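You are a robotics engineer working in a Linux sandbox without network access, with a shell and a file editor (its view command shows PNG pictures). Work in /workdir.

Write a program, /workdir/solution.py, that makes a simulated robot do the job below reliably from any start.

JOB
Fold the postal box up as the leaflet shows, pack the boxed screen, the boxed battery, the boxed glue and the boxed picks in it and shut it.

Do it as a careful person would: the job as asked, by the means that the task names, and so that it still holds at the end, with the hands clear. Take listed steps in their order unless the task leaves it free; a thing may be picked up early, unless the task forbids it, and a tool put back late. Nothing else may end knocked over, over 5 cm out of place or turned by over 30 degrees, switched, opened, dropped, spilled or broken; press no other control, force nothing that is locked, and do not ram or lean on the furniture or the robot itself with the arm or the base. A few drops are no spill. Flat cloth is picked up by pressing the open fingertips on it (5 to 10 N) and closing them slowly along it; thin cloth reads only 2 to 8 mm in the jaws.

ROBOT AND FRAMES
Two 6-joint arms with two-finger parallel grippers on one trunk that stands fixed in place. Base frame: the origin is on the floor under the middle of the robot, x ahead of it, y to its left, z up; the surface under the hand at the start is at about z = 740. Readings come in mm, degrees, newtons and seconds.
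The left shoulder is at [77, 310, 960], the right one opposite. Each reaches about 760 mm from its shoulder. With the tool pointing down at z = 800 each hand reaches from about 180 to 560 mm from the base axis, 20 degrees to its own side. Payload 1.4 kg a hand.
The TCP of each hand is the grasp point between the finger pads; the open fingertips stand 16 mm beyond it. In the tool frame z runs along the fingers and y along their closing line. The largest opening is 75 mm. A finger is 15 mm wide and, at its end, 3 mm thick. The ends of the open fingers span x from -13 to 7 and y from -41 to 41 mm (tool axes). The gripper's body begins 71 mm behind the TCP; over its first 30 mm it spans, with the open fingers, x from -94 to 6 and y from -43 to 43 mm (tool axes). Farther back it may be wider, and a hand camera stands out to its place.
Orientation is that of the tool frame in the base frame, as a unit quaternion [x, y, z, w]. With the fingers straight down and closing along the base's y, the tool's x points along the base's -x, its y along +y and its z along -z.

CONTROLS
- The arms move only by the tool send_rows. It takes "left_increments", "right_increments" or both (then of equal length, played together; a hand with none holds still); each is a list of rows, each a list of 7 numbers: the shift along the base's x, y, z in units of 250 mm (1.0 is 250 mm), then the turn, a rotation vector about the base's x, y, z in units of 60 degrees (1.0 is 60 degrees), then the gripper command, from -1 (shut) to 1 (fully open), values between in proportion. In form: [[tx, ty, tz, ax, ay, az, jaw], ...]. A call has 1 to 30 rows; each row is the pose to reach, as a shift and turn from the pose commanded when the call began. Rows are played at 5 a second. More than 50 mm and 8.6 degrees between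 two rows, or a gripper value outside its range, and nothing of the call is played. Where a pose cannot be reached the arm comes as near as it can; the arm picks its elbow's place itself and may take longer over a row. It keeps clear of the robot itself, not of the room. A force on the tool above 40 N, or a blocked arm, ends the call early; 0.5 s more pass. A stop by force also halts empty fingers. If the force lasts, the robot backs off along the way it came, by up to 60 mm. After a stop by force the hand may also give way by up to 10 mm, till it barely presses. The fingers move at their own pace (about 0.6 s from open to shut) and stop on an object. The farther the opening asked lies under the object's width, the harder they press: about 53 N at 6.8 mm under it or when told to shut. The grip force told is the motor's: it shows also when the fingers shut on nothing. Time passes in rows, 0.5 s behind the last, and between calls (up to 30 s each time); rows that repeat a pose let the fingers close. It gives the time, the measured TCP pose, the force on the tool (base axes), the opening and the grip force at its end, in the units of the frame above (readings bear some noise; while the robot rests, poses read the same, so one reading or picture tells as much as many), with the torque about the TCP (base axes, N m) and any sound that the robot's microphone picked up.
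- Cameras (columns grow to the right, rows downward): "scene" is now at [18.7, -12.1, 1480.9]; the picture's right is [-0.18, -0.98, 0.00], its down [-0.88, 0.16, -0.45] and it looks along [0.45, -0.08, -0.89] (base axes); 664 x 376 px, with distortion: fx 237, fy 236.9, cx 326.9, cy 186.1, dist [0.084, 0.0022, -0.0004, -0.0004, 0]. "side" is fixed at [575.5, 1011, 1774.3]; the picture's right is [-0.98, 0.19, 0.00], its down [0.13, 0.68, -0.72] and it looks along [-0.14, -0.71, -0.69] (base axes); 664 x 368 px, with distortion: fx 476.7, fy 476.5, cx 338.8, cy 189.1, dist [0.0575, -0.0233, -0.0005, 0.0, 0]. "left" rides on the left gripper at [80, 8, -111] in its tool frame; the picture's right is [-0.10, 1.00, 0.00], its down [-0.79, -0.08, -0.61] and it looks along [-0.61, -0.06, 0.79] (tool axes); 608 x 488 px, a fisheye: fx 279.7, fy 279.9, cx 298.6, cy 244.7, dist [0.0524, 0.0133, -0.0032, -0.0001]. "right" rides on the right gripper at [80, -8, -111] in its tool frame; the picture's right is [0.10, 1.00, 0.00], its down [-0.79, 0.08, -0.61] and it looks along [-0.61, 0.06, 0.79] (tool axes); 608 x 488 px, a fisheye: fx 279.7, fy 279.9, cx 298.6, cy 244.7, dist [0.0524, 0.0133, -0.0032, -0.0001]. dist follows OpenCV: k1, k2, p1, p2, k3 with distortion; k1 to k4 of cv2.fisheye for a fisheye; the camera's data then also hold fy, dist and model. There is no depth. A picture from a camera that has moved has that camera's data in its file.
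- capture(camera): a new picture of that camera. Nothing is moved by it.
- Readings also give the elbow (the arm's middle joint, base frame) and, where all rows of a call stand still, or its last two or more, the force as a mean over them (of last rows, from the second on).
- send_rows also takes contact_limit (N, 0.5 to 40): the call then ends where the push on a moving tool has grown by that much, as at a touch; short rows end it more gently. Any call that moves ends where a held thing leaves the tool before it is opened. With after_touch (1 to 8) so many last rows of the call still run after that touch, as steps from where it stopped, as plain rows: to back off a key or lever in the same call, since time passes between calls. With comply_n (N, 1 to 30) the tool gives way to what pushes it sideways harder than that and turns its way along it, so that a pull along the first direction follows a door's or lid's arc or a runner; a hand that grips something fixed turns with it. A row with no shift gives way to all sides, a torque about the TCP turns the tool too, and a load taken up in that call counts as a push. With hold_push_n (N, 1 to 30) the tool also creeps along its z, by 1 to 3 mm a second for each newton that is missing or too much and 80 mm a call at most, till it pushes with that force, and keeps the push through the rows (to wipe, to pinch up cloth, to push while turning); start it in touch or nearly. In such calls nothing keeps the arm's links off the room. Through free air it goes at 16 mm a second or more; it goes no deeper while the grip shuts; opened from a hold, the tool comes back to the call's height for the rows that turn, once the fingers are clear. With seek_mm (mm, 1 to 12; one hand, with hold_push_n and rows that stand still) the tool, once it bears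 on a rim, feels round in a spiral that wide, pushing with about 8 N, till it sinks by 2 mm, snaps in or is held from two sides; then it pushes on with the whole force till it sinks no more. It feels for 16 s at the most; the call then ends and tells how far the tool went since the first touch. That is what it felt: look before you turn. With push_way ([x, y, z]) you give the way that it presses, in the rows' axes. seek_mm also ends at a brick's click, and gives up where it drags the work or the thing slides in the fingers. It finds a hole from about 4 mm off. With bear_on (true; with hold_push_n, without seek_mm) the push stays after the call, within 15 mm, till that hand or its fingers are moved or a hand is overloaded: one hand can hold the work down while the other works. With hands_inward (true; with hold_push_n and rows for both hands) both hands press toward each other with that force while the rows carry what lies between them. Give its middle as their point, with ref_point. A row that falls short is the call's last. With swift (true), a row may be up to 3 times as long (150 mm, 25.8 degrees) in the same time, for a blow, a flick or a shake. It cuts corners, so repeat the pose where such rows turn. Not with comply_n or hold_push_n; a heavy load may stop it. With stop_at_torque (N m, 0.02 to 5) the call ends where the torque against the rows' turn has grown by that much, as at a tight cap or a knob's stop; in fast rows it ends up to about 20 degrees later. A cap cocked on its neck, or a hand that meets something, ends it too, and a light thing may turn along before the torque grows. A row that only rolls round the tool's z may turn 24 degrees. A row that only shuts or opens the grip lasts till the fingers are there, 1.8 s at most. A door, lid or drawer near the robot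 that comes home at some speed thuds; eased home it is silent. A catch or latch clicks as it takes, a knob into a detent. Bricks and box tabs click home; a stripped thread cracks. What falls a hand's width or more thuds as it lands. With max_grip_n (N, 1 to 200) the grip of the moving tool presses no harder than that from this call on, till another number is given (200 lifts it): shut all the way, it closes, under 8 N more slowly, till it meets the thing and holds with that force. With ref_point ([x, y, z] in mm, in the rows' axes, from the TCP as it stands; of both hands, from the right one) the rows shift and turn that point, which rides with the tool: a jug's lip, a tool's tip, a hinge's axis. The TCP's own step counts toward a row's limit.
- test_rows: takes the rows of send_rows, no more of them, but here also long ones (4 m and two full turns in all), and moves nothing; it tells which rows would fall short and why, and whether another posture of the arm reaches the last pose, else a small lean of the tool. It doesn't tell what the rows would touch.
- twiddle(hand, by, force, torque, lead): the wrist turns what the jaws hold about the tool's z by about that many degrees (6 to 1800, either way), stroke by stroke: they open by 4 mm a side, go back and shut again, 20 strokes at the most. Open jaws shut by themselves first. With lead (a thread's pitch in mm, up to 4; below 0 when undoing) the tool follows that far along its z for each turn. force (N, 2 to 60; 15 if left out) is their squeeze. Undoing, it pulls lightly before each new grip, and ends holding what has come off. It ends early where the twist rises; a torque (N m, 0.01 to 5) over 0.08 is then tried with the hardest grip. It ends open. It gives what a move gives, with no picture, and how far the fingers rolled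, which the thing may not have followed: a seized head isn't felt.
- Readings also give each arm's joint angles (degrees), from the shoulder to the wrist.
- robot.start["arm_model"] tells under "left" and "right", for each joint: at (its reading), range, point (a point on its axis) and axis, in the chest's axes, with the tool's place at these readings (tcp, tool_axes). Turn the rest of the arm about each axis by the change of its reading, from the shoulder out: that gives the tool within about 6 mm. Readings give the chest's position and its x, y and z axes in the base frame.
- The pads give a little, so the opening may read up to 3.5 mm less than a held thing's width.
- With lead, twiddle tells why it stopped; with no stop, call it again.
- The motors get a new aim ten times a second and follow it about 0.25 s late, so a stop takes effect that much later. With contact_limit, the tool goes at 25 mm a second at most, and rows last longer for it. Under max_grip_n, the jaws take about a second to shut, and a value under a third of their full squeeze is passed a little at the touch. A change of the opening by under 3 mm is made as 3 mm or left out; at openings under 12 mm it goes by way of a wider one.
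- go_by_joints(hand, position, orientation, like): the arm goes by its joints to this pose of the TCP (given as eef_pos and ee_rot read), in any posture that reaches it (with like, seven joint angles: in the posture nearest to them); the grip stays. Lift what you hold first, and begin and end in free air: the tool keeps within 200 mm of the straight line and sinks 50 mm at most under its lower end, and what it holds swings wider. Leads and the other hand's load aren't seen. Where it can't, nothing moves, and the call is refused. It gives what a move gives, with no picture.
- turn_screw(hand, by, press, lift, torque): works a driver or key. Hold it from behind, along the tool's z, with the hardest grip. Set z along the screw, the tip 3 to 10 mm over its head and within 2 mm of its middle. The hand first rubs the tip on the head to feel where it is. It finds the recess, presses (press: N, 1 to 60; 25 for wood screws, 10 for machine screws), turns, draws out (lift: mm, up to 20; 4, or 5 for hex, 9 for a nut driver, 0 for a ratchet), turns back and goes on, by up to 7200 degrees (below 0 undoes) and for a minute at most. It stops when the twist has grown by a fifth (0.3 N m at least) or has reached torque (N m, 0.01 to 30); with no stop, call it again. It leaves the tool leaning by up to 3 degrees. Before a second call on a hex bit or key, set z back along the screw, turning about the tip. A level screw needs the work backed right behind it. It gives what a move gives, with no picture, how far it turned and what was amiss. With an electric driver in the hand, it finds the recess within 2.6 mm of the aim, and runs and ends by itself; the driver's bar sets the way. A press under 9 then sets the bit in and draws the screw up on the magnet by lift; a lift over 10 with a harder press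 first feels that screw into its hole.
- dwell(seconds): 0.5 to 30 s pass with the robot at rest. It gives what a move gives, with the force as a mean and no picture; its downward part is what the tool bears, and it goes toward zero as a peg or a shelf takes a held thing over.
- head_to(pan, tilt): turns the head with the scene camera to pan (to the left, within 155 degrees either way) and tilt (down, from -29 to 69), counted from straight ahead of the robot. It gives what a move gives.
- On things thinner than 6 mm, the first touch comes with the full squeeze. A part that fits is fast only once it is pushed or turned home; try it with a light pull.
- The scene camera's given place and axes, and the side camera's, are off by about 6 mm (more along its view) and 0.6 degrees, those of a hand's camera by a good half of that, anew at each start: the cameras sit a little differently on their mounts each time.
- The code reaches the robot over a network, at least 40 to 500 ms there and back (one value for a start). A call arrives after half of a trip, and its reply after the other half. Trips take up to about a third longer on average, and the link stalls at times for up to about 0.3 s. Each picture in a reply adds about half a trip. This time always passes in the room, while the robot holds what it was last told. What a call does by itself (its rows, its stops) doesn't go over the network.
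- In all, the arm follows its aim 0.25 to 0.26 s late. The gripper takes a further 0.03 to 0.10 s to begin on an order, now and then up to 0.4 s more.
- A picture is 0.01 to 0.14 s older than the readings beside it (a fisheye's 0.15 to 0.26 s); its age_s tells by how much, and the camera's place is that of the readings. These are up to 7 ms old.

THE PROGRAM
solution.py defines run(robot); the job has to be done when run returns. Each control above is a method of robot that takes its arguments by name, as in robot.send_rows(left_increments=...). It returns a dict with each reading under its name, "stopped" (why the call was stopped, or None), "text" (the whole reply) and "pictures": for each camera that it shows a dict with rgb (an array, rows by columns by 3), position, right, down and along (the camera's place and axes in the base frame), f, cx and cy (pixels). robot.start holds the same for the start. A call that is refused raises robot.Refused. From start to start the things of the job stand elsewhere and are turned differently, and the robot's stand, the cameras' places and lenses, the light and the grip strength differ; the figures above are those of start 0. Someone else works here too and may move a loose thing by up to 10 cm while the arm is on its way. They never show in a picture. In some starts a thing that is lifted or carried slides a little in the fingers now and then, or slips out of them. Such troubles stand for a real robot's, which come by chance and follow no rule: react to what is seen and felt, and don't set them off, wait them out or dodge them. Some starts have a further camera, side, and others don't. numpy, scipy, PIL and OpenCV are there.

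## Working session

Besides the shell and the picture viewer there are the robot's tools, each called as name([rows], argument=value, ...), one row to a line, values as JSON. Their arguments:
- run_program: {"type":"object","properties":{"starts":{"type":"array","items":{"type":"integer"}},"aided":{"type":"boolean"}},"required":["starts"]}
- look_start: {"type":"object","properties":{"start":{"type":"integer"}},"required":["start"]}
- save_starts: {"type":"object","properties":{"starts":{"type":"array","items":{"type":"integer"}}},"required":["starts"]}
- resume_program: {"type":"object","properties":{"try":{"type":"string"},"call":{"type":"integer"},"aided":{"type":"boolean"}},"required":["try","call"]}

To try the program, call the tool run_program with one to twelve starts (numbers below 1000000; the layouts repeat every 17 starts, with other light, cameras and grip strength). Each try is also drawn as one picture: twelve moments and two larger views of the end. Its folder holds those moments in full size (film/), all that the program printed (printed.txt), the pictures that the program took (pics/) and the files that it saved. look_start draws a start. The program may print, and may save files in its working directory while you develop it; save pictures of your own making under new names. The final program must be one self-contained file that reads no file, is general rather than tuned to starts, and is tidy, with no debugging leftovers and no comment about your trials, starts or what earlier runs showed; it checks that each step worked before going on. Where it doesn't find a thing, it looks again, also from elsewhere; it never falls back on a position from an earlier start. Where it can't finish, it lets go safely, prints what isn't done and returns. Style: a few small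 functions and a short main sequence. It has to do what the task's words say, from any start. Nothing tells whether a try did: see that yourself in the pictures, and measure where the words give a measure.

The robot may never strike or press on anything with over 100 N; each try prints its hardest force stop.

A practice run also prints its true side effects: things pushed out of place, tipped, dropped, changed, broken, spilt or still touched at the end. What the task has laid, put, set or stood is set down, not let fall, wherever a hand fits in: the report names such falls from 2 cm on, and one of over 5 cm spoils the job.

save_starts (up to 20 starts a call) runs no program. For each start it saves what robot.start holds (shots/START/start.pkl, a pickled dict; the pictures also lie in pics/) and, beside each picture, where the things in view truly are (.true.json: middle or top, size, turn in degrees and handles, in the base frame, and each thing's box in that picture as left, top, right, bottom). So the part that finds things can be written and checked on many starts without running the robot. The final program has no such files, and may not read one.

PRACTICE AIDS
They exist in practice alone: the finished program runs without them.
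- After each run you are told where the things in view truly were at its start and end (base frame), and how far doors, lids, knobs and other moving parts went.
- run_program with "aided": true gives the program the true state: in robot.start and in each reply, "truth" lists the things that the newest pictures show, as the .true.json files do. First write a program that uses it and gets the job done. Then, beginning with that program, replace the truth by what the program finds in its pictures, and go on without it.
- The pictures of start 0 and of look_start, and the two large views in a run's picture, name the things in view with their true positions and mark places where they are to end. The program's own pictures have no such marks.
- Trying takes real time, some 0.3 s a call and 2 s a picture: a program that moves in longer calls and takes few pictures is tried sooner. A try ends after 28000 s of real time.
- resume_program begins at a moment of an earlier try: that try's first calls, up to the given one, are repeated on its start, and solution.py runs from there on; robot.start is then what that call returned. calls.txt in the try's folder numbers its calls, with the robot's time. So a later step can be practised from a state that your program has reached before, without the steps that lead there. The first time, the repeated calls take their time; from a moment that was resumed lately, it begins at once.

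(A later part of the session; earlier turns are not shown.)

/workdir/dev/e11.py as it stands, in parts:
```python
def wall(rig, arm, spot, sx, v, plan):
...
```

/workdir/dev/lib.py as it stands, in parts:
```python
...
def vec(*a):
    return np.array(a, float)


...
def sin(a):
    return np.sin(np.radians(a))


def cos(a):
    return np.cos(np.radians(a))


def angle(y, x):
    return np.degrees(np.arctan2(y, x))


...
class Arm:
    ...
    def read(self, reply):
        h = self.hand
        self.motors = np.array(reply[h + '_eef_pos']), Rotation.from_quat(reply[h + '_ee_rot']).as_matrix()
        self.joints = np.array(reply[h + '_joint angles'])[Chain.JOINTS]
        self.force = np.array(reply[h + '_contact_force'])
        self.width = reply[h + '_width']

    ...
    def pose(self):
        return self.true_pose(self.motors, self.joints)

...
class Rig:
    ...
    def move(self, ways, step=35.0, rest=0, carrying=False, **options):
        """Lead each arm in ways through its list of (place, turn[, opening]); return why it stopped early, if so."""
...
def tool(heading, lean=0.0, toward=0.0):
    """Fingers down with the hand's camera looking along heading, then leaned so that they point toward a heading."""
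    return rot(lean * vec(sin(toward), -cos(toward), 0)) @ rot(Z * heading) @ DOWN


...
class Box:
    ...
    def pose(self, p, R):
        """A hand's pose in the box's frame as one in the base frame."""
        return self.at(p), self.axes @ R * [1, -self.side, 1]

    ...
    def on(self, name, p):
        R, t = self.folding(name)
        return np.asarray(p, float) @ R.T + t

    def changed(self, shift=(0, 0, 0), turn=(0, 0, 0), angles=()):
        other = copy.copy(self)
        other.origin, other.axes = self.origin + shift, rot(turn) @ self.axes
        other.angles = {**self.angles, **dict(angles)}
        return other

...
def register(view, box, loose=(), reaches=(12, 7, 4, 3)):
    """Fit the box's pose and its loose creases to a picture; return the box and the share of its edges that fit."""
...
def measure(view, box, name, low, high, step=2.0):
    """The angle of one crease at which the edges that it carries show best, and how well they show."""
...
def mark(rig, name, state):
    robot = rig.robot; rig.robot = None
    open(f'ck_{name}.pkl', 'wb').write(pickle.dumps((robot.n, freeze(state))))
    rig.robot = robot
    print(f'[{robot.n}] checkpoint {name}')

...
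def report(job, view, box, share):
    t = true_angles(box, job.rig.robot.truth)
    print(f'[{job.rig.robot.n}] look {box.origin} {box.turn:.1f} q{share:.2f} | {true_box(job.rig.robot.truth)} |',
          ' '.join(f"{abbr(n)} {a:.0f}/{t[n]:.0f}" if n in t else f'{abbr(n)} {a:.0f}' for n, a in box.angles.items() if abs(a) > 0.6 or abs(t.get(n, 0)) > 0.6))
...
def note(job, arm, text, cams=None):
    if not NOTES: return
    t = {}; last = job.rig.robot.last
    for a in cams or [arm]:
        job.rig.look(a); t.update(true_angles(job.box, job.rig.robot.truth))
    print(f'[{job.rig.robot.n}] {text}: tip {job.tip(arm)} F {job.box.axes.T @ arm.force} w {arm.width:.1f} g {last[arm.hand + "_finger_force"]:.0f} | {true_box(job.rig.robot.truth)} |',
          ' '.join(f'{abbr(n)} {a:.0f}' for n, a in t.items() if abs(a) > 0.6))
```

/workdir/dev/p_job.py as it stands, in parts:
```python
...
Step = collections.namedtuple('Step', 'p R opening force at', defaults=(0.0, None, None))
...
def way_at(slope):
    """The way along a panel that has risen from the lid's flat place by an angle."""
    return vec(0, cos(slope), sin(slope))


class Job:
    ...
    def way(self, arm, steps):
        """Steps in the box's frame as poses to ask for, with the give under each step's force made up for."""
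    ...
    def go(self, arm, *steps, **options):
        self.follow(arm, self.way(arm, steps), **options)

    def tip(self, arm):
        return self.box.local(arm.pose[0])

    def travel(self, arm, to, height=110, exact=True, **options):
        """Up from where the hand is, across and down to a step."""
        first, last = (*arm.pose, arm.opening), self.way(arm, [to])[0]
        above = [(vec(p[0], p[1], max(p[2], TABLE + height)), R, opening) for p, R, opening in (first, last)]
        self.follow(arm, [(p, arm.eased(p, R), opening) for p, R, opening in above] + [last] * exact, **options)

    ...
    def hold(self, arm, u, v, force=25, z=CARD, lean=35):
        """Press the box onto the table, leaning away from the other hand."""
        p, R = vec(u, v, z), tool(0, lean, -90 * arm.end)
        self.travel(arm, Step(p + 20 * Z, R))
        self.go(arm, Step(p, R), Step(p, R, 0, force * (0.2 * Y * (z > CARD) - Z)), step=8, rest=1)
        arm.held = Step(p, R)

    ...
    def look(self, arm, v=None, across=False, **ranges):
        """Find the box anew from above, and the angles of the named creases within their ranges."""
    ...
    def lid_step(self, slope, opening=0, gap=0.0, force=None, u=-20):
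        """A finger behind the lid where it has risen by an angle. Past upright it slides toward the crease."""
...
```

```bash
cd /workdir/dev; cat p_job.py; cat d_dev.py build.py
```

```text
# ---------------------------------------------------------------- working on the box

Step = collections.namedtuple('Step', 'p R opening force at', defaults=(0.0, None, None))
SIDES = {'far ': 1, 'near ': -1}


def low_corner(R):
    """From the middle of the fingertips to their lowest corner."""
    return R[:, 0] * np.interp(R[2, 0], (-0.1, 0.1), (6, -5))


def way_at(slope):
    """The way along a panel that has risen from the lid's flat place by an angle."""
    return vec(0, cos(slope), sin(slope))


class Job:
    """The two arms at the box: one works on the side of its front wall, the other on the side of its lid."""

    def __init__(self, rig, spot):
        self.rig, self.box = rig, Box(spot)
        self.front, self.back = rig.arms[::self.box.side]
        self.front.end, self.back.end = -1, 1

    def way(self, arm, steps):
        """Steps in the box's frame as poses to ask for, with the give under each step's force made up for."""
        way = []
        for s in steps:
            p, R = self.box.pose(s.p, s.R)
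            if s.force is not None:
                p, R = arm.pressing(p, R, self.box.axes @ s.force, None if s.at is None else self.box.at(s.at))
            way.append((p, R, s.opening))
        return way

    def follow(self, arm, way, **options):
        stopped = self.rig.move({arm: way}, **options)
        if stopped:
            raise Halt(f'the {arm.hand} hand was stopped: {stopped}')

    def go(self, arm, *steps, **options):
        self.follow(arm, self.way(arm, steps), **options)

    def tip(self, arm):
        return self.box.local(arm.pose[0])

    def travel(self, arm, to, height=110, exact=True, **options):
        """Up from where the hand is, across and down to a step."""
        first, last = (*arm.pose, arm.opening), self.way(arm, [to])[0]
        above = [(vec(p[0], p[1], max(p[2], TABLE + height)), R, opening) for p, R, opening in (first, last)]
        self.follow(arm, [(p, arm.eased(p, R), opening) for p, R, opening in above] + [last] * exact, **options)

    def clear(self, arm):
        self.travel(arm, Step(vec(0, 280 * arm.end, 150), tool(0, 10)), exact=False)
        self.rig.anchor(arm)

    def hold(self, arm, u, v, force=25, z=CARD, lean=35):
        """Press the box onto the table, leaning away from the other hand."""
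        p, R = vec(u, v, z), tool(0, lean, -90 * arm.end)
        self.travel(arm, Step(p + 20 * Z, R))
        self.go(arm, Step(p, R), Step(p, R, 0, force * (0.2 * Y * (z > CARD) - Z)), step=8, rest=1)
        arm.held = Step(p, R)

    def release(self, arm):
        self.go(arm, arm.held, arm.held._replace(p=arm.held.p + 20 * Z), step=8)
        self.clear(arm)

    def look(self, arm, v=None, across=False, **ranges):
        """Find the box anew from above, and the angles of the named creases within their ranges."""
        v = 60 * arm.end if v is None else v
        where = (vec(0, v - 20 * arm.end, 175), tool(-90 * arm.end)) if across else (vec(10, v, 175), tool(0))
        self.travel(arm, Step(*where), exact=False, rest=2)
        view, box = self.rig.look(arm), self.box
        box = register(view, box)[0]
        for name, (low, high) in ranges.items():
            box.angles[name] = measure(view, box, name, low, high)[0]
        loose = [name for name in PANELS if box.angles[name] or name in ranges]
        box, share = register(view, box, loose, (5, 3, 3))
        self.box = self.box.changed((box.origin - self.box.origin) * [1, 1, 0], Z * (box.turn - self.box.turn), box.angles)
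        report(self, view, box, share)

    def pinch_up(self, arm, pivot, out, reach, R, rolls):
        """Raise a flat panel: one finger stands at pivot, the other grips the panel's edge, and the hand rolls."""
        def step(roll, span, opening, force=None):
            T = rot(np.cross(out, Z) * roll)
            return Step(pivot + T @ (out * span / 2 - low_corner(R)), T @ R, opening, force, pivot + out * span * 0.35 * (roll < 0))

        span, flat = reach + 5, -3
        landed = step(flat, span, span)
        self.travel(arm, landed._replace(p=landed.p + 35 * Z))
        for roll, grip in rolls:
            self.go(arm, landed, step(flat, span, span, -22 * Z), step=8)
            note(self, arm, f'landed')
            self.go(arm, step(flat, span, 0, -22 * Z), rest=5, max_grip_n=grip)
            note(self, arm, f'closed')
            width = arm.width
            pivot = pivot + out * ((self.tip(arm) - step(flat, width, 0).p) @ out)
            self.go(arm, *[step(a, width, width - 8, -24 * Z) for a in (0, roll / 2, roll)], step=8)
            note(self, arm, f'roll {roll} w {width:.1f}')
            span, flat = width + 6, -1
            self.go(arm, *[step(a, span, span, -12 * Z) for a in (roll, roll, roll / 2, 0)], step=8)
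            landed = step(flat, span, span)
        self.go(arm, landed, landed._replace(p=landed.p + 35 * Z), step=8)

    def push_over(self, arm, name, at, length, R, last):
        """Fold a panel past upright with the inner face of one open finger; at is a point of its crease."""
        out = PANELS[name][1]
        R = rot(np.cross(out, Z) * -8) @ R

        def step(a, pushing=True, off=0):
            along, up = out * cos(a) + Z * sin(a), Z * cos(a) - out * sin(a)
            p = at + (Z - up) * CARD / 2 + out * off + (along * (length - 11) if a > 90 else along * length - Z * 11)
            p[2] = max(p[2], 1.5)
            force = up * np.interp(a, (60, 100), (4.2, 5.3)) - along * np.interp(a, (45, 70), (5, 0))
            force = force - Z * np.interp(a, (135, 144, 160) if 'side' in name else (165, 172, 185), (0, 8, 18))
            middle = p - low_corner(R) - R[:, 1] * np.sign(R[:, 1] @ out) * 37.5
            return Step(middle, R, 75, force if pushing else None, p)

        first = self.box.angles[name]
        self.travel(arm, step(first, False, 8), 70)
        self.go(arm, step(first, False), *map(step, np.r_[np.arange(first, last, 4), last]), step=8, rest=2)
        note(self, arm, 'pushed')
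        back = [step(a, False) for a in np.linspace(last, last / 2 - 10, 6)]
        self.go(arm, *back, back[-1]._replace(p=back[-1].p + 50 * Z), step=12)

    def raise_side(self, which):
        arm, name, out = self.front, which + 'side', SIDES[which] * X
        R, last = tool(90, 19 + 9 * out[0], 90), 153
        self.pinch_up(arm, out * 89.3 + vec(0, -45, CARD), out, 60.7, R, ((19, 14), (33, 10)))
        self.look(arm, across=True, **{name: (0, 40)})
        for _ in range(3):
            self.clear(arm)
            self.hold(self.back, -15 - 25 * out[0], 55)
            self.push_over(arm, name, out * 101.3 - 35 * Y, 48.7, R, last)
            self.release(self.back)
            self.box.angles.update({name: 86, which + 'front ear': -22, which + 'back ear': -22})
            self.look(arm, across=True, **{name: (60, 104), which + 'front ear': (-50, 5), which + 'back ear': (-50, 5)})
            if self.box.angles[name] > 83:
                break
            last += min(88 - self.box.angles[name], 8)

    def fold_tuck(self, name, at, R, last):
        """Fold a wing or the flap of the lid, which lies on the table."""
        arm, out = self.back, PANELS[name][1]
        self.pinch_up(arm, at - 13 * out + CARD * Z, out, 54, R, ((19, 14), (33, 10)))
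        self.look(arm, 240, 'wing' in name, **{name: (0, 40)})
        self.clear(arm)
        self.hold(self.front, -30, 155)
        self.push_over(arm, name, at, 41, R, last)
        self.clear(arm)
        self.release(self.front)
        self.box.angles[name] = 0.55 * last
        self.look(arm, 240, 'wing' in name, **{name: (0.55 * last - 26, 0.55 * last + 26)})

    def turn_ear(self, arm, side, ear):
        """Take an ear by its faces from above and turn it inward, well past its place."""
        name, wall, s = side + ear, side + 'side', SIDES[side]

        def step(a, opening, turned=None, upright=89):
            p = self.box.changed(angles={name: a, wall: upright}).on(name, (s * 125, arm.end * (PANELS[name][2] + 46), 1.5))
            return Step(p, tool(arm.end * s * ((a if turned is None else turned) - 90)), opening)

        first = self.box.angles[name]
        start = next(a for a in np.arange(max(first, -15), 120) if arm.margin(*self.box.pose(*step(a, 0)[:2])) > 3)
        turned = next(a for a in np.arange(start, 120) if arm.margin(*self.box.pose(*step(first, 0, a)[:2])) > 3)
        self.travel(arm, step(first, 60, turned, self.box.angles[wall]), 80)
        self.go(arm, step(start - 5, 14, start), step=6)
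        self.go(arm, step(start - 5, 0, start), rest=2, max_grip_n=15)
        note(self, arm, 'gripped')
        for part in ((start, 90), (90, 160)):
            self.go(arm, *[step(a, 0) for a in np.linspace(*part, 8)], step=10, rest=2)
            note(self, arm, f'turned {part[1]}')
        back = step(88, 24)
        self.go(arm, *[step(a, 0) for a in np.linspace(160, 95, 6)], back, back, back._replace(p=back.p + 50 * Z))

    def fold_ears(self, arm, other, which):
        self.clear(arm)
        self.hold(other, -15, 60 * other.end)
        for side in SIDES:
            self.turn_ear(arm, side, which)
            self.box.angles[side + which] = 85
        self.clear(arm)
        self.release(other)
        self.look(arm, **{side + which: (0, 120) for side in SIDES})

    def roll_front(self, u=-15):
        """Raise the front wall and fold its top and the inner wall over with one finger while the other backs it."""
        arm = self.front

        def step(front, over, under, force, squeeze=0):
            top = np.interp(over, (15, 60, 100, 130), (5, 35, 68, 84))
            reach = np.interp(over, (130, 150), (15, 24))
            p = self.box.changed(angles=dict(front=front, top=top, inner=over - top)).on('inner', (u, -136 - reach, -under))
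            lean = np.interp(over, (100, 130, 165), (45, 30, 0))
            R, opening = tool(0, lean, 90), 45 if over < 70 else (p[1] + 82.8) / cos(lean) + np.interp(over, (70, 130, 150), (14, 3, 0))
            return Step(p - R[:, 1] * opening / 2, R, opening - squeeze, force)

        first = self.box.angles['front']
        start = step(first, 5, 14, None)
        self.travel(arm, start._replace(p=start.p - 40 * Y), 70)
        raising = [step(a, 16, np.interp(a, (45, 70), (6, 2)), 4 * vec(0, sin(a + 16), cos(a + 16))) for a in np.linspace(first, 90, 8)]
        self.go(arm, start, *raising, step=10, rest=2)
        note(self, arm, 'raised')
        for total in ((25, 35, 45, 55, 60, 70, 80), (90, 100, 110, 120), (125, 130, 135, 140, 150)):
            down = [step(90, a, np.interp(a, (40, 90), (2, 0)),
                         vec(0, np.interp(a, (25, 50, 80, 130, 150), (7, 5, 1, 2, 3)), -np.interp(a, (25, 60, 100, 130, 150), (5, 10, 14, 12, 5)))) for a in total]
            self.go(arm, *down, step=6, rest=2, max_grip_n=20)
            note(self, arm, f'down {total[-1]}')
        self.go(arm, Step(vec(u, -68.5, 10), tool(0), 29, vec(0, 3, -4)), step=4)
        clicks = self.rig.clicks
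        for grip, push in ((30, 14), (42, 20), (50, 26)):
            self.go(arm, Step(vec(u, -76, 12), tool(0), 0, vec(0, 3, 3)), step=3, rest=6, max_grip_n=grip)
            note(self, arm, f'squeezed {grip}')
            self.go(arm, *[Step(vec(u, -77, 10), tool(0), 0, vec(0, pull, -push)) for pull in (3, -6, 10, 0)], step=4, max_grip_n=push)
            note(self, arm, 'pushed')
            if self.rig.clicks >= clicks + 2:
                break
        free = Step(vec(u, -77, 12), tool(0), 30)
        self.go(arm, free._replace(opening=0), free, free, free._replace(p=vec(u, -77, 70)), step=10)
        note(self, arm, 'opened')
        ridge = Step(vec(u, -75.5, 51), tool(0))
        self.go(arm, ridge._replace(p=ridge.p + 15 * Z), rest=4, max_grip_n=40)
        self.go(arm, ridge, ridge._replace(force=-25 * Z), step=5, rest=2)
        note(self, arm, 'ridge')
        self.go(arm, ridge, ridge._replace(p=ridge.p + 15 * Z), step=5)
        note(self, arm, 'off')

    def scoop(self, arm, panel, edge, crease, bends, last, u=-20):
        """Slide one open finger under a raised edge and lift it until the wall at the floor stands at an angle."""
        R, inward = tool(0, 50, -90 * arm.end), -arm.end * Y
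        up, opening = R[:, 1] * np.sign(R[2, 1]), 75 if panel == 'lid' else 60

        def step(a, gap=0.0, bends=bends):
            bent = self.box.changed(angles={crease: a, **bends})
            slope = a + sum(bends.values())
            p = bent.on(panel, (u, edge - 12 * arm.end, -np.interp(slope, (10, 40), (6, 0)) - gap))
            arc = unit(p - vec(u, 81.3 * arm.end, 0))
            force = np.cross(arc, X) * arm.end * -0.27 / np.linalg.norm(p[1:] - [81.3 * arm.end, 0]) * 1000
            force = force - arc * np.interp(slope, (30, 60), (1.5, 0))
            return Step(vec(p[0], p[1], max(p[2], 1.2)) + up * opening / 2, R, opening, None if gap else force)

        first = self.box.angles[crease]
        under = step(first, 14, {name: self.box.angles[name] for name in bends})
        start = under._replace(p=under.p - 26 * inward)
        self.travel(arm, start._replace(p=start.p + 15 * Z), 130)
        self.go(arm, start, under._replace(force=1.5 * inward - Z), step=5, rest=1)
        note(self, arm, 'under')
        for part in ((first - 5, 25), (25, 50), (50, last)):
            self.go(arm, *map(step, np.linspace(*part, 8)), step=10, rest=2)
            note(self, arm, f'lifted {part[1]}')
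        back = [step(a, 3) for a in np.linspace(last, 35, 6)]
        self.go(arm, *back, back[-1]._replace(p=back[-1].p - 50 * inward), step=15)

    def lay_back(self):
        """Press the raised lid back onto the table."""
        def step(a, gap=0.0, force=None):
            p = self.box.changed(angles=dict(back=a, lid=0)).on('lid', (-20, 180, CARD + gap))
            return Step(p, tool(0, 10), 0, force)

        first = self.box.angles['back']
        self.travel(self.back, step(first, 25), 210)
        down = [step(a, 0, 2.5 * vec(0, sin(a), -cos(a))) for a in np.linspace(first, 0, 8)]
        self.go(self.back, *down, step(0, 0, -12 * Z), step=10, rest=3)
        note(self, self.back, 'flat')
        self.go(self.back, step(0), step(10), step(20, 20), step=10)
        note(self, self.back, 'let go')

    def lift_front(self):
        arm = self.front
        self.pinch_up(arm, vec(0, -121, CARD), -Y, 61.5, tool(0, 20, 0), ((30, 14), (36, 10)))
        self.look(arm, top=(0, 40))

    def lid_step(self, slope, opening=0, gap=0.0, force=None, u=-20):
        """A finger behind the lid where it has risen by an angle. Past upright it slides toward the crease."""
        back = min(max(slope - 17, slope / 2), 90)
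        R, reach = tool(0, np.interp(slope, (110, 150), (50, 22)), -90), np.interp(slope, (112, 144), (140, 65))
        p = self.box.changed(angles=dict(back=back, lid=slope - back)).on('lid', (u, 130 + reach, -np.interp(slope, (10, 40), (6, 0)) - gap))
        if force is None:
            drag = np.interp(slope, (30, 60, 90, 115, 142, 148), (1, 0, 0, 0.8, 0.8, 0.45))
            force = (way_at(slope + 90) - drag * way_at(slope)) * 260 / (reach + np.interp(slope, (95, 110), (49, 0)))
        return Step(vec(p[0], p[1], max(p[2], 1.2)) + R[:, 1] * np.sign(R[2, 1]) * opening / 2, R, opening, None if gap else force, p)

    def tuck_steps(self, slope, flap, gap=0.0, u=-20):
        """One hand's fingertips on the flap, bending it in, and the other's on the lid, against them."""
        push = np.clip((flap - self.box.angles['flap']) / 5.5, 0, 9)
        lift = push * np.interp(flap, (55, 90), (0.75, 0.4))
        force = push * way_at(slope + flap + 90) - lift * way_at(slope + flap)
        press = max(3, (250 - push * (26 + 153 * cos(flap)) + lift * 153 * sin(flap)) / 65)
        drag = np.clip((press * sin(slope) - force[1]) / -cos(slope), -0.6 * press, 0.6 * press)
        p = self.box.changed(angles=dict(back=90, lid=slope - 90, flap=flap)).on('flap', (u, 309, -gap))
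        return (Step(p, tool(0, 68, 90), 0, None if gap else force),
                self.lid_step(slope, force=press * way_at(slope + 90) - drag * way_at(slope)))


# ================================================================ development harness
import sys, pickle, base64, traceback, time
np.set_printoptions(precision=1, suppress=True, linewidth=220)
SHORT = {'back wall': 'B', 'lid': 'L', 'right lid wing': 'Wr', 'left lid wing': 'Wl', 'right back ear': 'EBr', 'left back ear': 'EBl', 'lid flap': 'FL',
         'right side': 'Sr', 'left side': 'Sl', 'front wall': 'F', 'right front ear': 'EFr', 'left front ear': 'EFl', 'wall top': 'T', 'inner wall': 'I'}

class Tap:
    """Counts and logs the calls."""
    def __init__(self, robot, n=0):
        self.r, self.n, self.start, self.Refused = robot, n, robot.start, robot.Refused
        self.views = []; self.truth = None; self.last = robot.start
    def __getattr__(self, name):
        def call(**kw):
            rep = getattr(self.r, name)(**kw); self.n += 1
            if name == 'capture': self.truth = rep.get('truth')
            elif name != 'test_rows':
                self.last = rep
                if rep.get('stopped'): print(f'   [{self.n}] stopped:', rep['stopped'][:40] if 'as was asked' in rep['stopped'] else rep['stopped'][:250])
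                for k in rep:
                    if k not in self.start and k not in ('truth', 'taken') and 'joints allow' not in k and 'mean force' not in k: print(f'   [{self.n}]', k, str(rep[k])[:250])
            return rep
        return call

def truth_line(truth):
    if not truth: return ''
    a = {SHORT[t['name'][11:]]: t['now'] for t in truth if 'now' in t}
    b = [f"box {t['centre']} {t['yaw']:.0f} t{t['tilt']:.0f}" for t in truth if t['name'] == 'postal box']
    return ' '.join(b) + ' ' + ' '.join(f'{k}={a[k]:.0f}' for k in sorted(a) if abs(a[k]) > 0.6)

_look = Rig.look
def look(self, arm=None):
    v = _look(self, arm)
    if isinstance(self.robot, Tap):
        ok, buf = cv2.imencode('.png', v.rgb)
        self.robot.views.append(dict(n=self.robot.n, hand=arm.hand if arm else None, png=buf.tobytes(), data={k: x for k, x in v.data.items() if k != 'rgb'},
                                 place=v.place, axes=v.axes, truth=self.robot.truth, read=self.robot.last and {k: x for k, x in self.robot.last.items() if k not in ('pictures', 'truth', 'text')},
                                 errors=[a.errors for a in self.arms] + [self.scene_errors]))
    return v
Rig.look = look

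def snap(rig, tag, *arms, side=False):
    """Pictures for the log, with the truth."""
    seen = {}
    if side:
        try: rig.robot.capture(camera='side'); seen.update({t['name']: t for t in rig.robot.truth or []})
        except rig.robot.Refused: pass
    for a in arms or [None]:
        rig.look(a); seen.update({t['name']: t for t in rig.robot.truth or []})
    print(f'[{rig.robot.n}] {tag}:', truth_line(list(seen.values())))
    return seen

def mark(rig, name, state):
    robot = rig.robot; rig.robot = None
    open(f'ck_{name}.pkl', 'wb').write(pickle.dumps((robot.n, freeze(state))))
    rig.robot = robot
    print(f'[{robot.n}] checkpoint {name}')

def freeze(o, memo=None):
    memo = {} if memo is None else memo
    if id(o) in memo: return memo[id(o)]
    if type(o).__name__ in ('Rig', 'Arm', 'Chain', 'Job', 'Box'):
        d = memo[id(o)] = {'__cls__': type(o).__name__}
        d.update({k: freeze(v, memo) for k, v in o.__dict__.items()}); return d
    if type(o).__name__ == 'View': return None
    if type(o).__name__ == 'Step': return {'__step__': tuple(o)}
    if isinstance(o, (list, tuple)): return type(o)(freeze(v, memo) for v in o)
    if isinstance(o, dict): return {k: freeze(v, memo) for k, v in o.items()}
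    return o

def thaw(o, memo=None):
    memo = {} if memo is None else memo
    if id(o) in memo: return memo[id(o)]
    if isinstance(o, dict) and '__step__' in o: return Step(*o['__step__'])
    if isinstance(o, dict) and '__cls__' in o:
        x = memo[id(o)] = object.__new__(globals()[o['__cls__']])
        x.__dict__.update({k: thaw(v, memo) for k, v in o.items() if k != '__cls__'}); return x
    if isinstance(o, (list, tuple)): return type(o)(thaw(v, memo) for v in o)
    if isinstance(o, dict): return {k: thaw(v, memo) for k, v in o.items()}
    return o

def run(robot):
    old = sys.stdout; sys.stdout = open('log.txt', 'w')
    n, state = (0, None) if not CHECKPOINT else pickle.loads(base64.b64decode(CHECKPOINT))
    tap = Tap(robot, n)
    try:
        main(tap, thaw(state))
    except Exception:
        traceback.print_exc(file=sys.stdout)
    finally:
        sys.stdout.close(); sys.stdout = old
        pickle.dump(tap.views, open('views.pkl', 'wb'))

def _box(lo, hi, n=(5, 5, 3)):
    return np.stack(np.meshgrid(*[np.linspace(a, b, k) for a, b, k in zip(lo, hi, n)]), -1).reshape(-1, 3)
def hand_cloud(opening):
    f = [(x, s * (opening / 2 + t), -d) for d, t, x0 in ((0, 1.5, -5), (20, 6, -22), (40, 16, -39), (62, 28, -57)) for x in (x0, (x0 + 6) / 2, 6) for s in (-1, 1)]
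    f = np.array(f, float); f[:, 1] = f[:, 1].clip(-55, 55)
    return np.vstack([f, _box((-94, -50, -117), (6, 50, -87), (7, 7, 3)), _box((-79, -35, -215), (-9, 35, -117), (4, 4, 6)), _box((68, -22, -148), (105, 22, -112), (3, 3, 3)), _box((6, -8, -130), (70, 8, -115), (4, 2, 2))])
def arm_cloud(arm, p, R, opening):
    """p, R: motor TCP pose."""
    q = arm.chain.inverse(p, R)
    if q is None: return p[None], -99
    pts = arm.chain.forward(q)[2]
    fore = pts[2] + np.linspace(0.3, 1, 6)[:, None] * (pts[3] - pts[2])
    fore = (fore[:, None] + 35 * np.vstack([np.eye(3), -np.eye(3)])).reshape(-1, 3)
    return np.vstack([hand_cloud(opening) @ R.T + p + R @ TIP, fore]), np.minimum(q - arm.chain.limits[:, 0], arm.chain.limits[:, 1] - q).min()
_play = Rig.play
def play(self, tracks, options):
    from scipy.spatial import cKDTree
    worst = [999, 999, 999]
    n = len(next(iter(tracks.values())))
    for k in sorted({*range(0, n, 2), n - 1}):
        cl = []
        for a in self.arms:
            c, m = arm_cloud(a, *(a.motor_pose(*tracks[a][k][:2]) if a in tracks else a.aim), a.opening); cl.append(c)
            if a in tracks:
                d = np.maximum(c - [150, 999, 855], [0, -999, 770] - c).clip(0)
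                worst[1], worst[2] = min(worst[1], np.linalg.norm(d, axis=1).min()), min(worst[2], m)
        worst[0] = min(worst[0], cKDTree(cl[0]).query(cl[1])[0].min())
    if worst[0] < 35 or worst[1] < 20 or worst[2] < 6: print(f'   [{self.robot.n + 1}] TIGHT hands {worst[0]:.0f} platform {worst[1]:.0f} joints {worst[2]:.0f}')
    return _play(self, tracks, options)
Rig.play = play


def local_names(box):
    n, f = ('r', 'l') if box.side > 0 else ('l', 'r')
    d = {'B': 'back', 'L': 'lid', 'FL': 'flap', 'F': 'front', 'T': 'top', 'I': 'inner'}
    for k, name in (('S', 'side'), ('EF', 'front ear'), ('EB', 'back ear'), ('W', 'wing')):
        d[k + n], d[k + f] = 'near ' + name, 'far ' + name
    return d
def true_angles(box, truth):
    names = local_names(box)
    return {names[SHORT[t['name'][11:]]]: t['now'] for t in truth or [] if 'now' in t}
def abbr(n): return ''.join(w[0] for w in n.split()).upper() if ' ' in n else n
def true_box(truth):
    return ' '.join(f"{t['centre'][0]:.0f},{t['centre'][1]:.0f},{t['centre'][2]:.0f} {t['yaw']:.0f} t{t['tilt']:.0f}" for t in truth or [] if t['name'] == 'postal box')
def report(job, view, box, share):
    t = true_angles(box, job.rig.robot.truth)
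    print(f'[{job.rig.robot.n}] look {box.origin} {box.turn:.1f} q{share:.2f} | {true_box(job.rig.robot.truth)} |',
          ' '.join(f"{abbr(n)} {a:.0f}/{t[n]:.0f}" if n in t else f'{abbr(n)} {a:.0f}' for n, a in box.angles.items() if abs(a) > 0.6 or abs(t.get(n, 0)) > 0.6))
NOTES = True
def note(job, arm, text, cams=None):
    if not NOTES: return
    t = {}; last = job.rig.robot.last
    for a in cams or [arm]:
        job.rig.look(a); t.update(true_angles(job.box, job.rig.robot.truth))
    print(f'[{job.rig.robot.n}] {text}: tip {job.tip(arm)} F {job.box.axes.T @ arm.force} w {arm.width:.1f} g {last[arm.hand + "_finger_force"]:.0f} | {true_box(job.rig.robot.truth)} |',
          ' '.join(f'{abbr(n)} {a:.0f}' for n, a in t.items() if abs(a) > 0.6))
#!/usr/bin/env python3
"""build.py exp.py [run_dir checkpoint_name] -> ../solution.py"""
import sys, base64, pickle, os
os.chdir('/workdir/dev')
parts = [p for p in open('PARTS').read().split()]
src = ''.join(open(p).read() for p in parts) + open('d_dev.py').read() + '\n' + open(sys.argv[1]).read()
ck = ''
if len(sys.argv) > 2:
    raw = open(f'/workdir/runs/{sys.argv[2]}/ck_{sys.argv[3]}.pkl', 'rb').read()
    ck = base64.b64encode(raw).decode(); print('resume try', sys.argv[2], 'call', pickle.loads(raw)[0])
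src += f'\nCHECKPOINT = {ck!r}\n'
compile(src, 'solution.py', 'exec')
open('/workdir/solution.py', 'w').write(src)
open('/workdir/dev/lib.py', 'w').write(''.join(open(p).read() for p in parts) + open('d_dev.py').read())
```

```bash
cd /workdir/dev; for f in e19.py e21.py e23.py e24.py e29.py lg vw.py off.py t3.py t4.py; do echo "### $f"; cat $f; done
```

```text
### e19.py
def main(robot, state):
    rig, spot = state; rig.robot = robot
    job = Job(rig, spot)
    job.clear(job.back); job.look(job.front)
    job.raise_side('far '); job.raise_side('near ')
    mark(rig, 'sides', job)
    job.fold_ears(job.front, job.back, 'front ear')
    job.fold_ears(job.back, job.front, 'back ear')
    job.clear(job.back)
    mark(rig, 'ears', job)
    job.lift_front()
    job.clear(job.front)
    job.hold(job.back, -25, 15)
    job.scoop(job.front, 'inner', -20, -182.5, 'front', dict(top=14, inner=6), 88)
    job.box.angles['front'] = 49
    mark(rig, 'held', job)
    job.roll_front()
    job.clear(job.front)
    job.release(job.back)
    snap(rig, 'end', None, side=True)
    mark(rig, 'front', job)
### e21.py
def main(robot, job):
    rig = job.rig; rig.robot = robot; rig.clicks = 0
    job.roll_front()
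    job.clear(job.front)
    job.release(job.back)
    job.box.angles.update({'front': 90, 'top': 85, 'inner': 95, 'near side': 89, 'far side': 89, 'near front ear': 90, 'far front ear': 90})
    job.look(job.front)
    job.clear(job.front)
    mark(rig, 'front', job)
    arm = job.back
    job.pinch_up(arm, vec(0, 274, CARD), Y, 50, tool(0, 20, 0), ((19, 14), (33, 10)))
    job.look(arm, 240, flap=(0, 40))
    job.clear(arm)
    job.hold(job.front, -25, -30, 15)
    job.scoop(arm, 'flap', -20, 324, 'back', dict(lid=10, flap=job.box.angles['flap']), 90)
    note(job, arm, 'up')
    mark(rig, 'back', job)
    job.box.angles['back'] = 47
    job.look(arm, 200, back=(20, 70), lid=(-10, 20))
### e23.py
def main(robot, job):
    rig = job.rig; rig.robot = robot
    arm = job.back
    for a in rig.arms:
        a.adrift = True; print(a.hand, 'off by', a.motors[0] - a.aim[0]); rig.anchor(a); print(a.hand, 'off by', a.motors[0] - a.aim[0], robot.last['t'])
    job.pinch_up(arm, vec(0, 274, CARD), Y, 50, tool(0, 20, 0), ((19, 14), (33, 10)))
    job.look(arm, 240, flap=(0, 40))
    job.clear(arm)
    job.hold(job.front, -25, -20, 15)
    job.scoop(arm, 'flap', 324, 'back', dict(lid=10, flap=job.box.angles['flap']), 90)
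    note(job, arm, 'up')
    job.box.angles['back'] = 47
    mark(rig, 'back', job)
    job.lay_back()
    job.clear(arm)
    job.release(job.front)
    job.box.angles['back'] = 12
    job.look(arm, 200, back=(0, 30), flap=(0, 40))
    mark(rig, 'laid', job)
### e24.py
def main(robot, job):
    rig = job.rig; rig.robot = robot
    job.fold_tuck('far wing', vec(97, 225, 0), tool(-90, 15, -90), 160)
    job.fold_tuck('near wing', vec(-97, 225, 0), tool(-90, 15, -90), 160)
    mark(rig, 'wings', job)
    job.fold_tuck('flap', vec(0, 283, 0), tool(0, 15, 0), 170)
    mark(rig, 'flap', job)
### e29.py
def main(robot, job):
    rig = job.rig; rig.robot = robot
    arm = job.back
    job.fold_tuck('flap', vec(0, 283, 0), tool(0, 15, 0), 98)
    job.clear(arm)
    job.hold(job.front, -25, 10, 15, lean=30)
    under = job.lid_step(7, 75, 12)
    start = under._replace(p=under.p + 36 * Y)
    job.travel(arm, start._replace(p=start.p + 15 * Z), 130)
    job.go(arm, start, under, step=5, rest=1)
    note(job, arm, 'under')
    for a, b in ((5, 60), (60, 110)):
        job.go(arm, *[job.lid_step(s, 75) for s in np.linspace(a, b, 8)], step=10, rest=2)
        note(job, arm, f's {b}', [arm, job.front])
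    back = [job.lid_step(s, 75, 3) for s in np.linspace(110, 42, 8)]
    job.go(arm, *back, back[-1]._replace(p=back[-1].p + vec(0, 50, 20)), step=15)
    job.clear(arm)
    job.release(job.front)
    job.box.angles.update(back=41, lid=7, flap=53)
    job.look(job.front, 0, back=(30, 60), lid=(-4, 16), flap=(35, 80))
    job.clear(job.front)
    mark(rig, 'up', job)
    job.hold(job.front, -15, -66, 15, 48, 50)
    start = job.lid_step(48, 0, 25)
    job.travel(arm, start._replace(p=start.p + 30 * Y), 200)
    job.go(arm, start, step=10, rest=3, max_grip_n=40)
    job.go(arm, *[job.lid_step(s, 0) for s in np.linspace(48, 148, 26)], step=10, rest=2)
    note(job, arm, f's 148', [arm, job.front])
    mark(rig, 'half', job)
    tuck(robot, job)

def tuck(robot, job):
    rig, F, B = job.rig, job.front, job.back
    rest = job.box.angles['flap']
    held = F.held
    over = job.tuck_steps(148, rest, 15)[0]
    job.go(F, held, held._replace(p=held.p + vec(0, -15, 12)), held._replace(p=vec(-20, -125, 70)), over._replace(p=vec(-20, -125, over.p[2])), over, job.tuck_steps(148, rest)[0], step=10, rest=2)
    note(job, F, 'on flap', [F])
    for slope, flap in ((150, 65), (153, 80), (156, 95), (160, 106), (165, 106), (169, 101)):
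        f, b = job.tuck_steps(slope, flap)
        rig.move({F: job.way(F, [f]), B: job.way(B, [b])}, step=6, rest=1)
        note(job, F, f'{slope} {flap:.0f} want {f.p} {f.force} B {b.p} {b.force} is {job.tip(B)} {job.box.axes.T @ B.force}', [F])
    mark(rig, 'tucked', job)
    f, b = Step(f.p + vec(0, -25, 5), f.R), job.lid_step(170, force=-4 * Z)
    rig.move({F: job.way(F, [f]), B: job.way(B, [b])}, step=6, rest=2)
    note(job, F, 'free', [F, B])
    job.go(B, *[job.lid_step(s, force=-f * Z) for s, f in ((175, 6), (180, 8), (181, 12))], step=4, rest=4)
    note(job, B, 'pressed', [F, B])
    top = job.lid_step(180, gap=1)
    job.go(B, top, top._replace(p=top.p + 70 * Z), step=5, rest=3)
    note(job, B, 'off', [F, B])
    robot.dwell(seconds=30)
    note(job, B, 'later', [F, B])
### lg
#!/bin/bash
cd /workdir/runs; d=${1:-$(ls -dt * | head -1)}; echo $d; grep -v 'the force on the tool changed by' $d/log.txt | grep -v '^blank\|^ \[\|^    [~^]\|^Traceback\|in run$\|main(tap' | cut -c1-${W:-220}
### vw.py
#!/usr/bin/env python3
"""vw.py run cols scale [crop x0,y0,x1,y1|-] n1 n2 ... : pictures by call number (ranges a-b)"""
import sys, pickle, cv2, numpy as np, os, glob
run = sys.argv[1]
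if run == '.': run = os.path.basename(max(glob.glob('/workdir/runs/*'), key=os.path.getmtime))
cols, sc, crop = int(sys.argv[2]), float(sys.argv[3]), sys.argv[4]
V = pickle.load(open(f'/workdir/runs/{run}/views.pkl', 'rb')); ims = []
for a in sys.argv[5:]:
    only = None
    if a[0] in 'slr': only, a = a[0], a[1:]
    lo, hi = (list(map(int, a.split('-'))) * 2)[:2]
    for e in V:
        if lo <= e['n'] <= hi and (not only or (e['hand'] or 's')[0] == only):
            im = cv2.imdecode(np.frombuffer(e['png'], np.uint8), 1)[:, :, ::-1]
            if crop != '-': x0, y0, x1, y1 = map(int, crop.split(',')); im = im[y0:y1, x0:x1]
            s = sc
            if crop == '-' and not e['hand']: im = im[40:290, 180:490]; s = sc * 1.95
            im = cv2.resize(np.ascontiguousarray(im), None, fx=s, fy=s, interpolation=cv2.INTER_CUBIC if s > 1 else cv2.INTER_AREA)
            cv2.putText(im, f"{e['n']} {e['hand'] or ''}", (4, 16), 0, 0.55, (0, 0, 255), 2); ims.append(im)
H = max(i.shape[0] for i in ims); W = max(i.shape[1] for i in ims)
m = np.zeros((H*((len(ims)+cols-1)//cols), W*cols, 3), np.uint8)
for k, i in enumerate(ims): m[(k//cols)*H:(k//cols)*H+i.shape[0], (k%cols)*W:(k%cols)*W+i.shape[1]] = i
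cv2.imwrite('/tmp/a.png', m); print(len(ims), m.shape)
### off.py
from lib import *
import lib
def load(run):
    s = int(run.split('start')[1].split('_')[0]) % 17
    st = pickle.load(open(f'/workdir/shots/{s}/start.pkl', 'rb'))
    class R: start = st
    rig = Rig(R); out = []
    for e in pickle.load(open(f'/workdir/runs/{run}/views.pkl', 'rb')):
        if e['read']: rig.take(e['read'])
        rig.left.errors, rig.right.errors, rig.scene_errors = [np.r_[x, np.zeros(5)] if len(x) == 16 else x for x in e['errors']]
        pic = dict(e['data'], rgb=cv2.imdecode(np.frombuffer(e['png'], np.uint8), 1))
        v = View(pic, rig, getattr(rig, e['hand']) if e['hand'] else None); v.n = e['n']; v.truth = e['truth']
        out.append(v)
    return rig, out
def tile(ims, cols, path='/tmp/a.png'):
    H = max(i.shape[0] for i in ims); W = max(i.shape[1] for i in ims)
    m = np.zeros((H*((len(ims)+cols-1)//cols), W*cols, 3), np.uint8)
    for k, i in enumerate(ims): m[(k//cols)*H:(k//cols)*H+i.shape[0], (k%cols)*W:(k%cols)*W+i.shape[1]] = i
    cv2.imwrite(path, m[:, :, ::-1])
def overlay(v, box, sc=1.0):
    im = cv2.resize(np.ascontiguousarray(v.rgb), None, fx=sc, fy=sc, interpolation=cv2.INTER_CUBIC)
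    P = box.placed(box.edges(v.place))[0]
    for u in v.project(P): cv2.circle(im, tuple(np.round(((u + .5) * sc - .5) * 16).astype(int).tolist()), 14, (255, 0, 0), -1, cv2.LINE_AA, 4)
    cv2.putText(im, str(v.n), (4, 16), 0, 0.55, (255, 0, 0), 2)
    return im
### t3.py
from off import *
def ck(run, name):
    return thaw(pickle.load(open(f'/workdir/runs/{run}/ck_{name}.pkl', 'rb'))[1])
if __name__ == '__main__':
    rig, spot = ck('008_start3', 'cal'); job = Job(rig, spot); a = job.front
    for lean in (28, 15, 0):
      for f in (None, -22 * Z):
        R = rot(np.cross(-X, Z) * -3) @ tool(90, lean, 90)
        p, Rw, o = job.way(a, [Step(vec(-135, -45, 5), R, 63, f)])[0]
        mp = a.motor_pose(p, Rw); c, m = arm_cloud(a, *mp, 63)
        d = np.linalg.norm(np.maximum(c - [150, 999, 855], [0, -999, 770] - c).clip(0), axis=1)
        print(lean, p, mp[0], a.joints_for(p, Rw), d.min(), d.argmin(), len(c), c[d.argmin()])
    print(a.errors)
### t4.py
from t3 import *
job = ck('046_start3','half'); rig = job.rig
def K(arm,p,R):
    q = arm.chain.inverse(*arm.motor_pose(p,R)); points, axes = arm.chain.forward(q)[2:]
    give = 1/arm.STIFFNESS + np.radians(np.r_[0, arm.errors[6:10], 0])
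    J = np.cross(axes, (p-points)/1000).T
    C = J@np.diag(give)@J.T*1000
    return q, job.box.axes.T@C@job.box.axes
np.set_printoptions(precision=2)
for arm, p, R in [(job.front, vec(-15,-65,z), tool(0,l,90)) for l in (50,65,75) for z in (60,120)]+[(job.back, vec(-15,25,70), tool(0,l,-90)) for l in (0,20,35)]:
    P, Q = job.box.pose(p,R)
    try: q,C = K(arm,P,Q)
    except Halt as e: print(e); continue
    print(arm.hand, P, q, 'C', C[0], C[1], C[2])
```

```bash
cd /workdir/dev
python3 - <<'E'
s=open('p_job.py').read()
i=s.index('    def lid_step(')
s=s[:i]+'''    def lid_step(self, slope, finger, gap=0.0, u=-20):
        """The lower (1) or upper (-1) open finger behind the lid at a slope. Past upright it slides toward the crease."""
        back = min(max(slope - 17, slope / 2), 90)
        R, reach = tool(0, np.interp(slope, (110, 140), (50, 32)), -90), np.interp(slope, (112, 138), (140, 65))
        p = self.box.changed(angles=dict(back=back, lid=slope - back)).on('lid', (u, 130 + reach, -np.interp(slope, (10, 40), (6, 0)) - gap))
        drag = np.interp(slope, (30, 60, 90, 115), (1, 0, 0, 0.8))
        force = (way_at(slope + 90) - drag * way_at(slope)) * 260 / (reach + np.interp(slope, (95, 110), (49, 0)))
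        return Step(vec(p[0], p[1], max(p[2], 1.2)) + R[:, 1] * np.sign(R[2, 1]) * finger * 37.5, R, 75, None if gap else force, p)
'''
s=s.replace('''class Job:''','''def astride(upper, lower, on_upper=(0, 0), on_lower=(0, 0), u=-20):
    """A step with the two fingertips at given v and z, and with the forces that they press with."""
    upper, lower, on_upper, on_lower = vec(u, *upper), vec(u, *lower), vec(0, *on_upper), vec(0, *on_lower)
    span, share = upper - lower, (np.linalg.norm(on_upper) + 0.01) / (np.linalg.norm([on_upper, on_lower], axis=1).sum() + 0.02)
    R = tool(0, angle(span[2], abs(span[1])), 90 * np.sign(span[1]))
    return Step(lower + span / 2, R, np.linalg.norm(span), on_upper + on_lower, lower + share * span)


class Job:''')
open('p_job.py','w').write(s)
E
cat > e30.py <<'E'
def rear(lean, press=0.0, push=0.0, off=0.0, z=35):
    lower = vec(82.8 + off, z)
    return astride(lower + 75 * vec(-cos(lean), sin(lean)), lower, (0, -press), (-push, 0))

def main(robot, job):
    rig = job.rig; rig.robot = robot
    F, B = job.front, job.back
    job.hold(F, -15, -66, 15, 48, 50)
    start = job.lid_step(48, -1, 25)
    job.travel(B, start._replace(p=start.p + 30 * Y), 200)
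    job.go(B, start, *[job.lid_step(s, -1) for s in np.linspace(48, 140, 24)], step=10, rest=2)
    note(job, B, f's 140', [B, F])
    job.go(B, rear(45, 4.5, 2), rear(45, 4.5, 0), step=5, rest=2)
    note(job, B, f'astride', [B, F])
    held = F.held
    job.go(F, held, held._replace(p=held.p + vec(0, -15, 12)), held._replace(p=vec(-20, -135, 80)), Step(vec(-20, -135, 150), tool(0, 50, 90), 50), step=12, rest=2)
    note(job, F, 'off ridge', [F])
    job.box.angles.update(back=90, lid=55)
    view = rig.look(F)
    box = register(view, job.box)[0]
    box.angles['lid'] = measure(view, box, 'lid', 40, 70)[0]
    box, share = register(view, box, ['lid', 'flap'], (5, 3, 3))
    report(job, view, box, share)
    mark(rig, 'half', job)
    tuck(robot, job)

def tuck(robot, job):
    rig, F, B = job.rig, job.front, job.back
    v, z = job.box.on('flap', (0, 309, 0))[1:]
    print('contact', v, z)
    pair = lambda v, z, *forces: astride((v, z), (v - 15, z - 48), *forces)
    job.go(F, pair(v - 45, z + 25), pair(v, z + 15), pair(v, z), step=10, rest=2)
    note(job, F, 'on flap', [F])
    for f, b in ((pair(-71, 112, (2.5, -3.5)), rear(45, 1, 1.5)),
                 (pair(-75, 85, (4.5, -2.5)), rear(45, 0, 4)),
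                 (pair(-67.8, 85, (9, -2), (5, 0)), rear(42, 0, 13)),
                 (astride((-68.8, 66), (-82.8, 33), (9, -2), (5, -2)), rear(32, 0, 13)),
                 (astride((-69.8, 51), (-82.8, 30), (9, -6), (5, -2)), rear(22, 3, 13))):
        rig.move({F: job.way(F, [f]), B: job.way(B, [b])}, step=4, rest=2)
        note(job, F, f'want {f.p} {f.force} lean {angle(*(job.box.axes.T @ F.pose[1][:, 2])[1:] * [1, -1]):.0f} B {b.p} {b.force} is {job.tip(B)} {job.box.axes.T @ B.force}', [F])
    mark(rig, 'tucked', job)
    f, b = astride((-85, 58), (-98, 37)), rear(16, 8, 0)
    rig.move({F: job.way(F, [f]), B: job.way(B, [b])}, step=4, rest=2)
    note(job, F, 'free', [F, B])
    job.go(B, rear(12, 14, 0, 5), step=4, rest=4)
    note(job, B, 'pressed', [F, B])
    top = rear(12, 0, 0, 5)
    job.go(B, top, top._replace(p=top.p + 70 * Z), step=5, rest=3)
    note(job, B, 'off', [F, B])
    robot.dwell(seconds=30)
    note(job, B, 'later', [F, B])
E
python3 build.py e30.py 047_start3 up
```

```text
resume try 047_start3 call 360
```

resume_program(try="047_start3", call=360, aided=true)

```text
start 3: the program ran to its end; ended at 1107 s after 37 calls; force stops 0; side effects: kit box lid is still touched; picture: runs/048_start3/film.png
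truly, at the start (base frame, mm): postal box middle [392.0, 3.0, 741.0], turned -178.0 degrees; boxed screen middle [368.0, 476.0, 749.0], turned -108.0 degrees; postal box inside top [392.0, 1.0, 743.0], turned -178.0 degrees; boxed battery middle [463.0, 255.0, 749.0], turned -101.0 degrees; boxed glue middle [468.0, -470.0, 750.0], turned 94.0 degrees; boxed picks middle [319.0, -384.0, 748.0], turned 47.0 degrees; postal box right back ear middle [270.0, -106.0, 741.0], turned to 0.0 degrees (shut 90.0, open 0.0); postal box right lid wing middle [283.0, -210.0, 741.0], turned to 0.0 degrees (shut 90.0, open 0.0); postal box back wall middle [395.0, -103.0, 741.0], turned to -0.0 degrees (shut 90.0, open 0.0); postal box lid middle [399.0, -203.0, 741.0], turned to 0.0 degrees (shut 90.0, open 0.0); postal box right side middle [266.0, -1.0, 741.0], turned to 0.0 degrees (shut 90.0, open 0.0); postal box lid flap middle [402.0, -299.0, 741.0], turned to 0.0 degrees (shut 90.0, open 0.0); postal box left lid wing middle [514.0, -202.0, 741.0], turned to 0.0 degrees (shut 90.0, open 0.0); postal box left back ear middle [521.0, -98.0, 741.0], turned to 0.0 degrees (shut 90.0, open 0.0); postal box right front ear middle [262.0, 106.0, 741.0], turned to -0.0 degrees (shut 90.0, open 0.0); postal box left side middle [517.0, 7.0, 741.0], turned to 0.0 degrees (shut 90.0, open 0.0)
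truly, at the end (base frame, mm): postal box middle [386.0, 16.0, 742.0], turned -179.0 degrees; boxed screen middle [368.0, 476.0, 749.0], turned -108.0 degrees; postal box inside top [386.0, 14.0, 743.0], turned -179.0 degrees; boxed battery middle [463.0, 255.0, 749.0], turned -101.0 degrees; boxed glue middle [468.0, -470.0, 750.0], turned 94.0 degrees; boxed picks middle [319.0, -384.0, 748.0], turned 47.0 degrees; postal box wall top middle [385.0, 94.0, 789.0], turned to 94.1 degrees (shut 90.0, open 0.0); postal box lid middle [386.0, -19.0, 840.0], turned to 59.3 degrees (shut 90.0, open 0.0); postal box front wall middle [385.0, 98.0, 766.0], turned to 89.4 degrees (shut 90.0, open 0.0); postal box inner wall middle [385.0, 91.0, 765.0], turned to 85.1 degrees (shut 90.0, open 0.0); postal box right lid wing middle [289.0, -5.0, 829.0], turned to 87.7 degrees (shut 90.0, open 0.0); postal box lid flap middle [386.0, 50.0, 907.0], turned to -5.5 degrees (shut 90.0, open 0.0); postal box back wall middle [387.0, -71.0, 765.0], turned to 78.1 degrees (shut 90.0, open 0.0); postal box right back ear middle [312.0, -64.0, 766.0], turned to 88.8 degrees (shut 90.0, open 0.0); postal box left lid wing middle [484.0, -4.0, 829.0], turned to 89.0 degrees (shut 90.0, open 0.0); postal box right side middle [285.0, 15.0, 766.0], turned to 89.7 degrees (shut 90.0, open 0.0)
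truly, parts that move: postal box right back ear turns from 90 (shut) to 0 (open) degrees: 0 at the start, 0 to 101.1 on the way, 88.8 at the end; postal box right lid wing turns from 90 (shut) to 0 (open) degrees: 0 at the start, 0 to 87.8 on the way, 87.7 at the end; postal box back wall turns from 90 (shut) to 0 (open) degrees: -0 at the start, -0 to 90.9 on the way, 78.1 at the end; postal box lid turns from 90 (shut) to 0 (open) degrees: 0 at the start, 0 to 93.4 on the way, 59.3 at the end; postal box right side turns from 90 (shut) to 0 (open) degrees: 0 at the start, 0 to 89.8 on the way, 89.7 at the end; postal box lid flap turns from 90 (shut) to 0 (open) degrees: 0 at the start, -40.6 to 98.1 on the way, -5.5 at the end; postal box left lid wing turns from 90 (shut) to 0 (open) degrees: 0 at the start, 0 to 90 on the way, 89 at the end; postal box left back ear turns from 90 (shut) to 0 (open) degrees: 0 at the start, 0 to 92.7 on the way, 92.7 at the end
```

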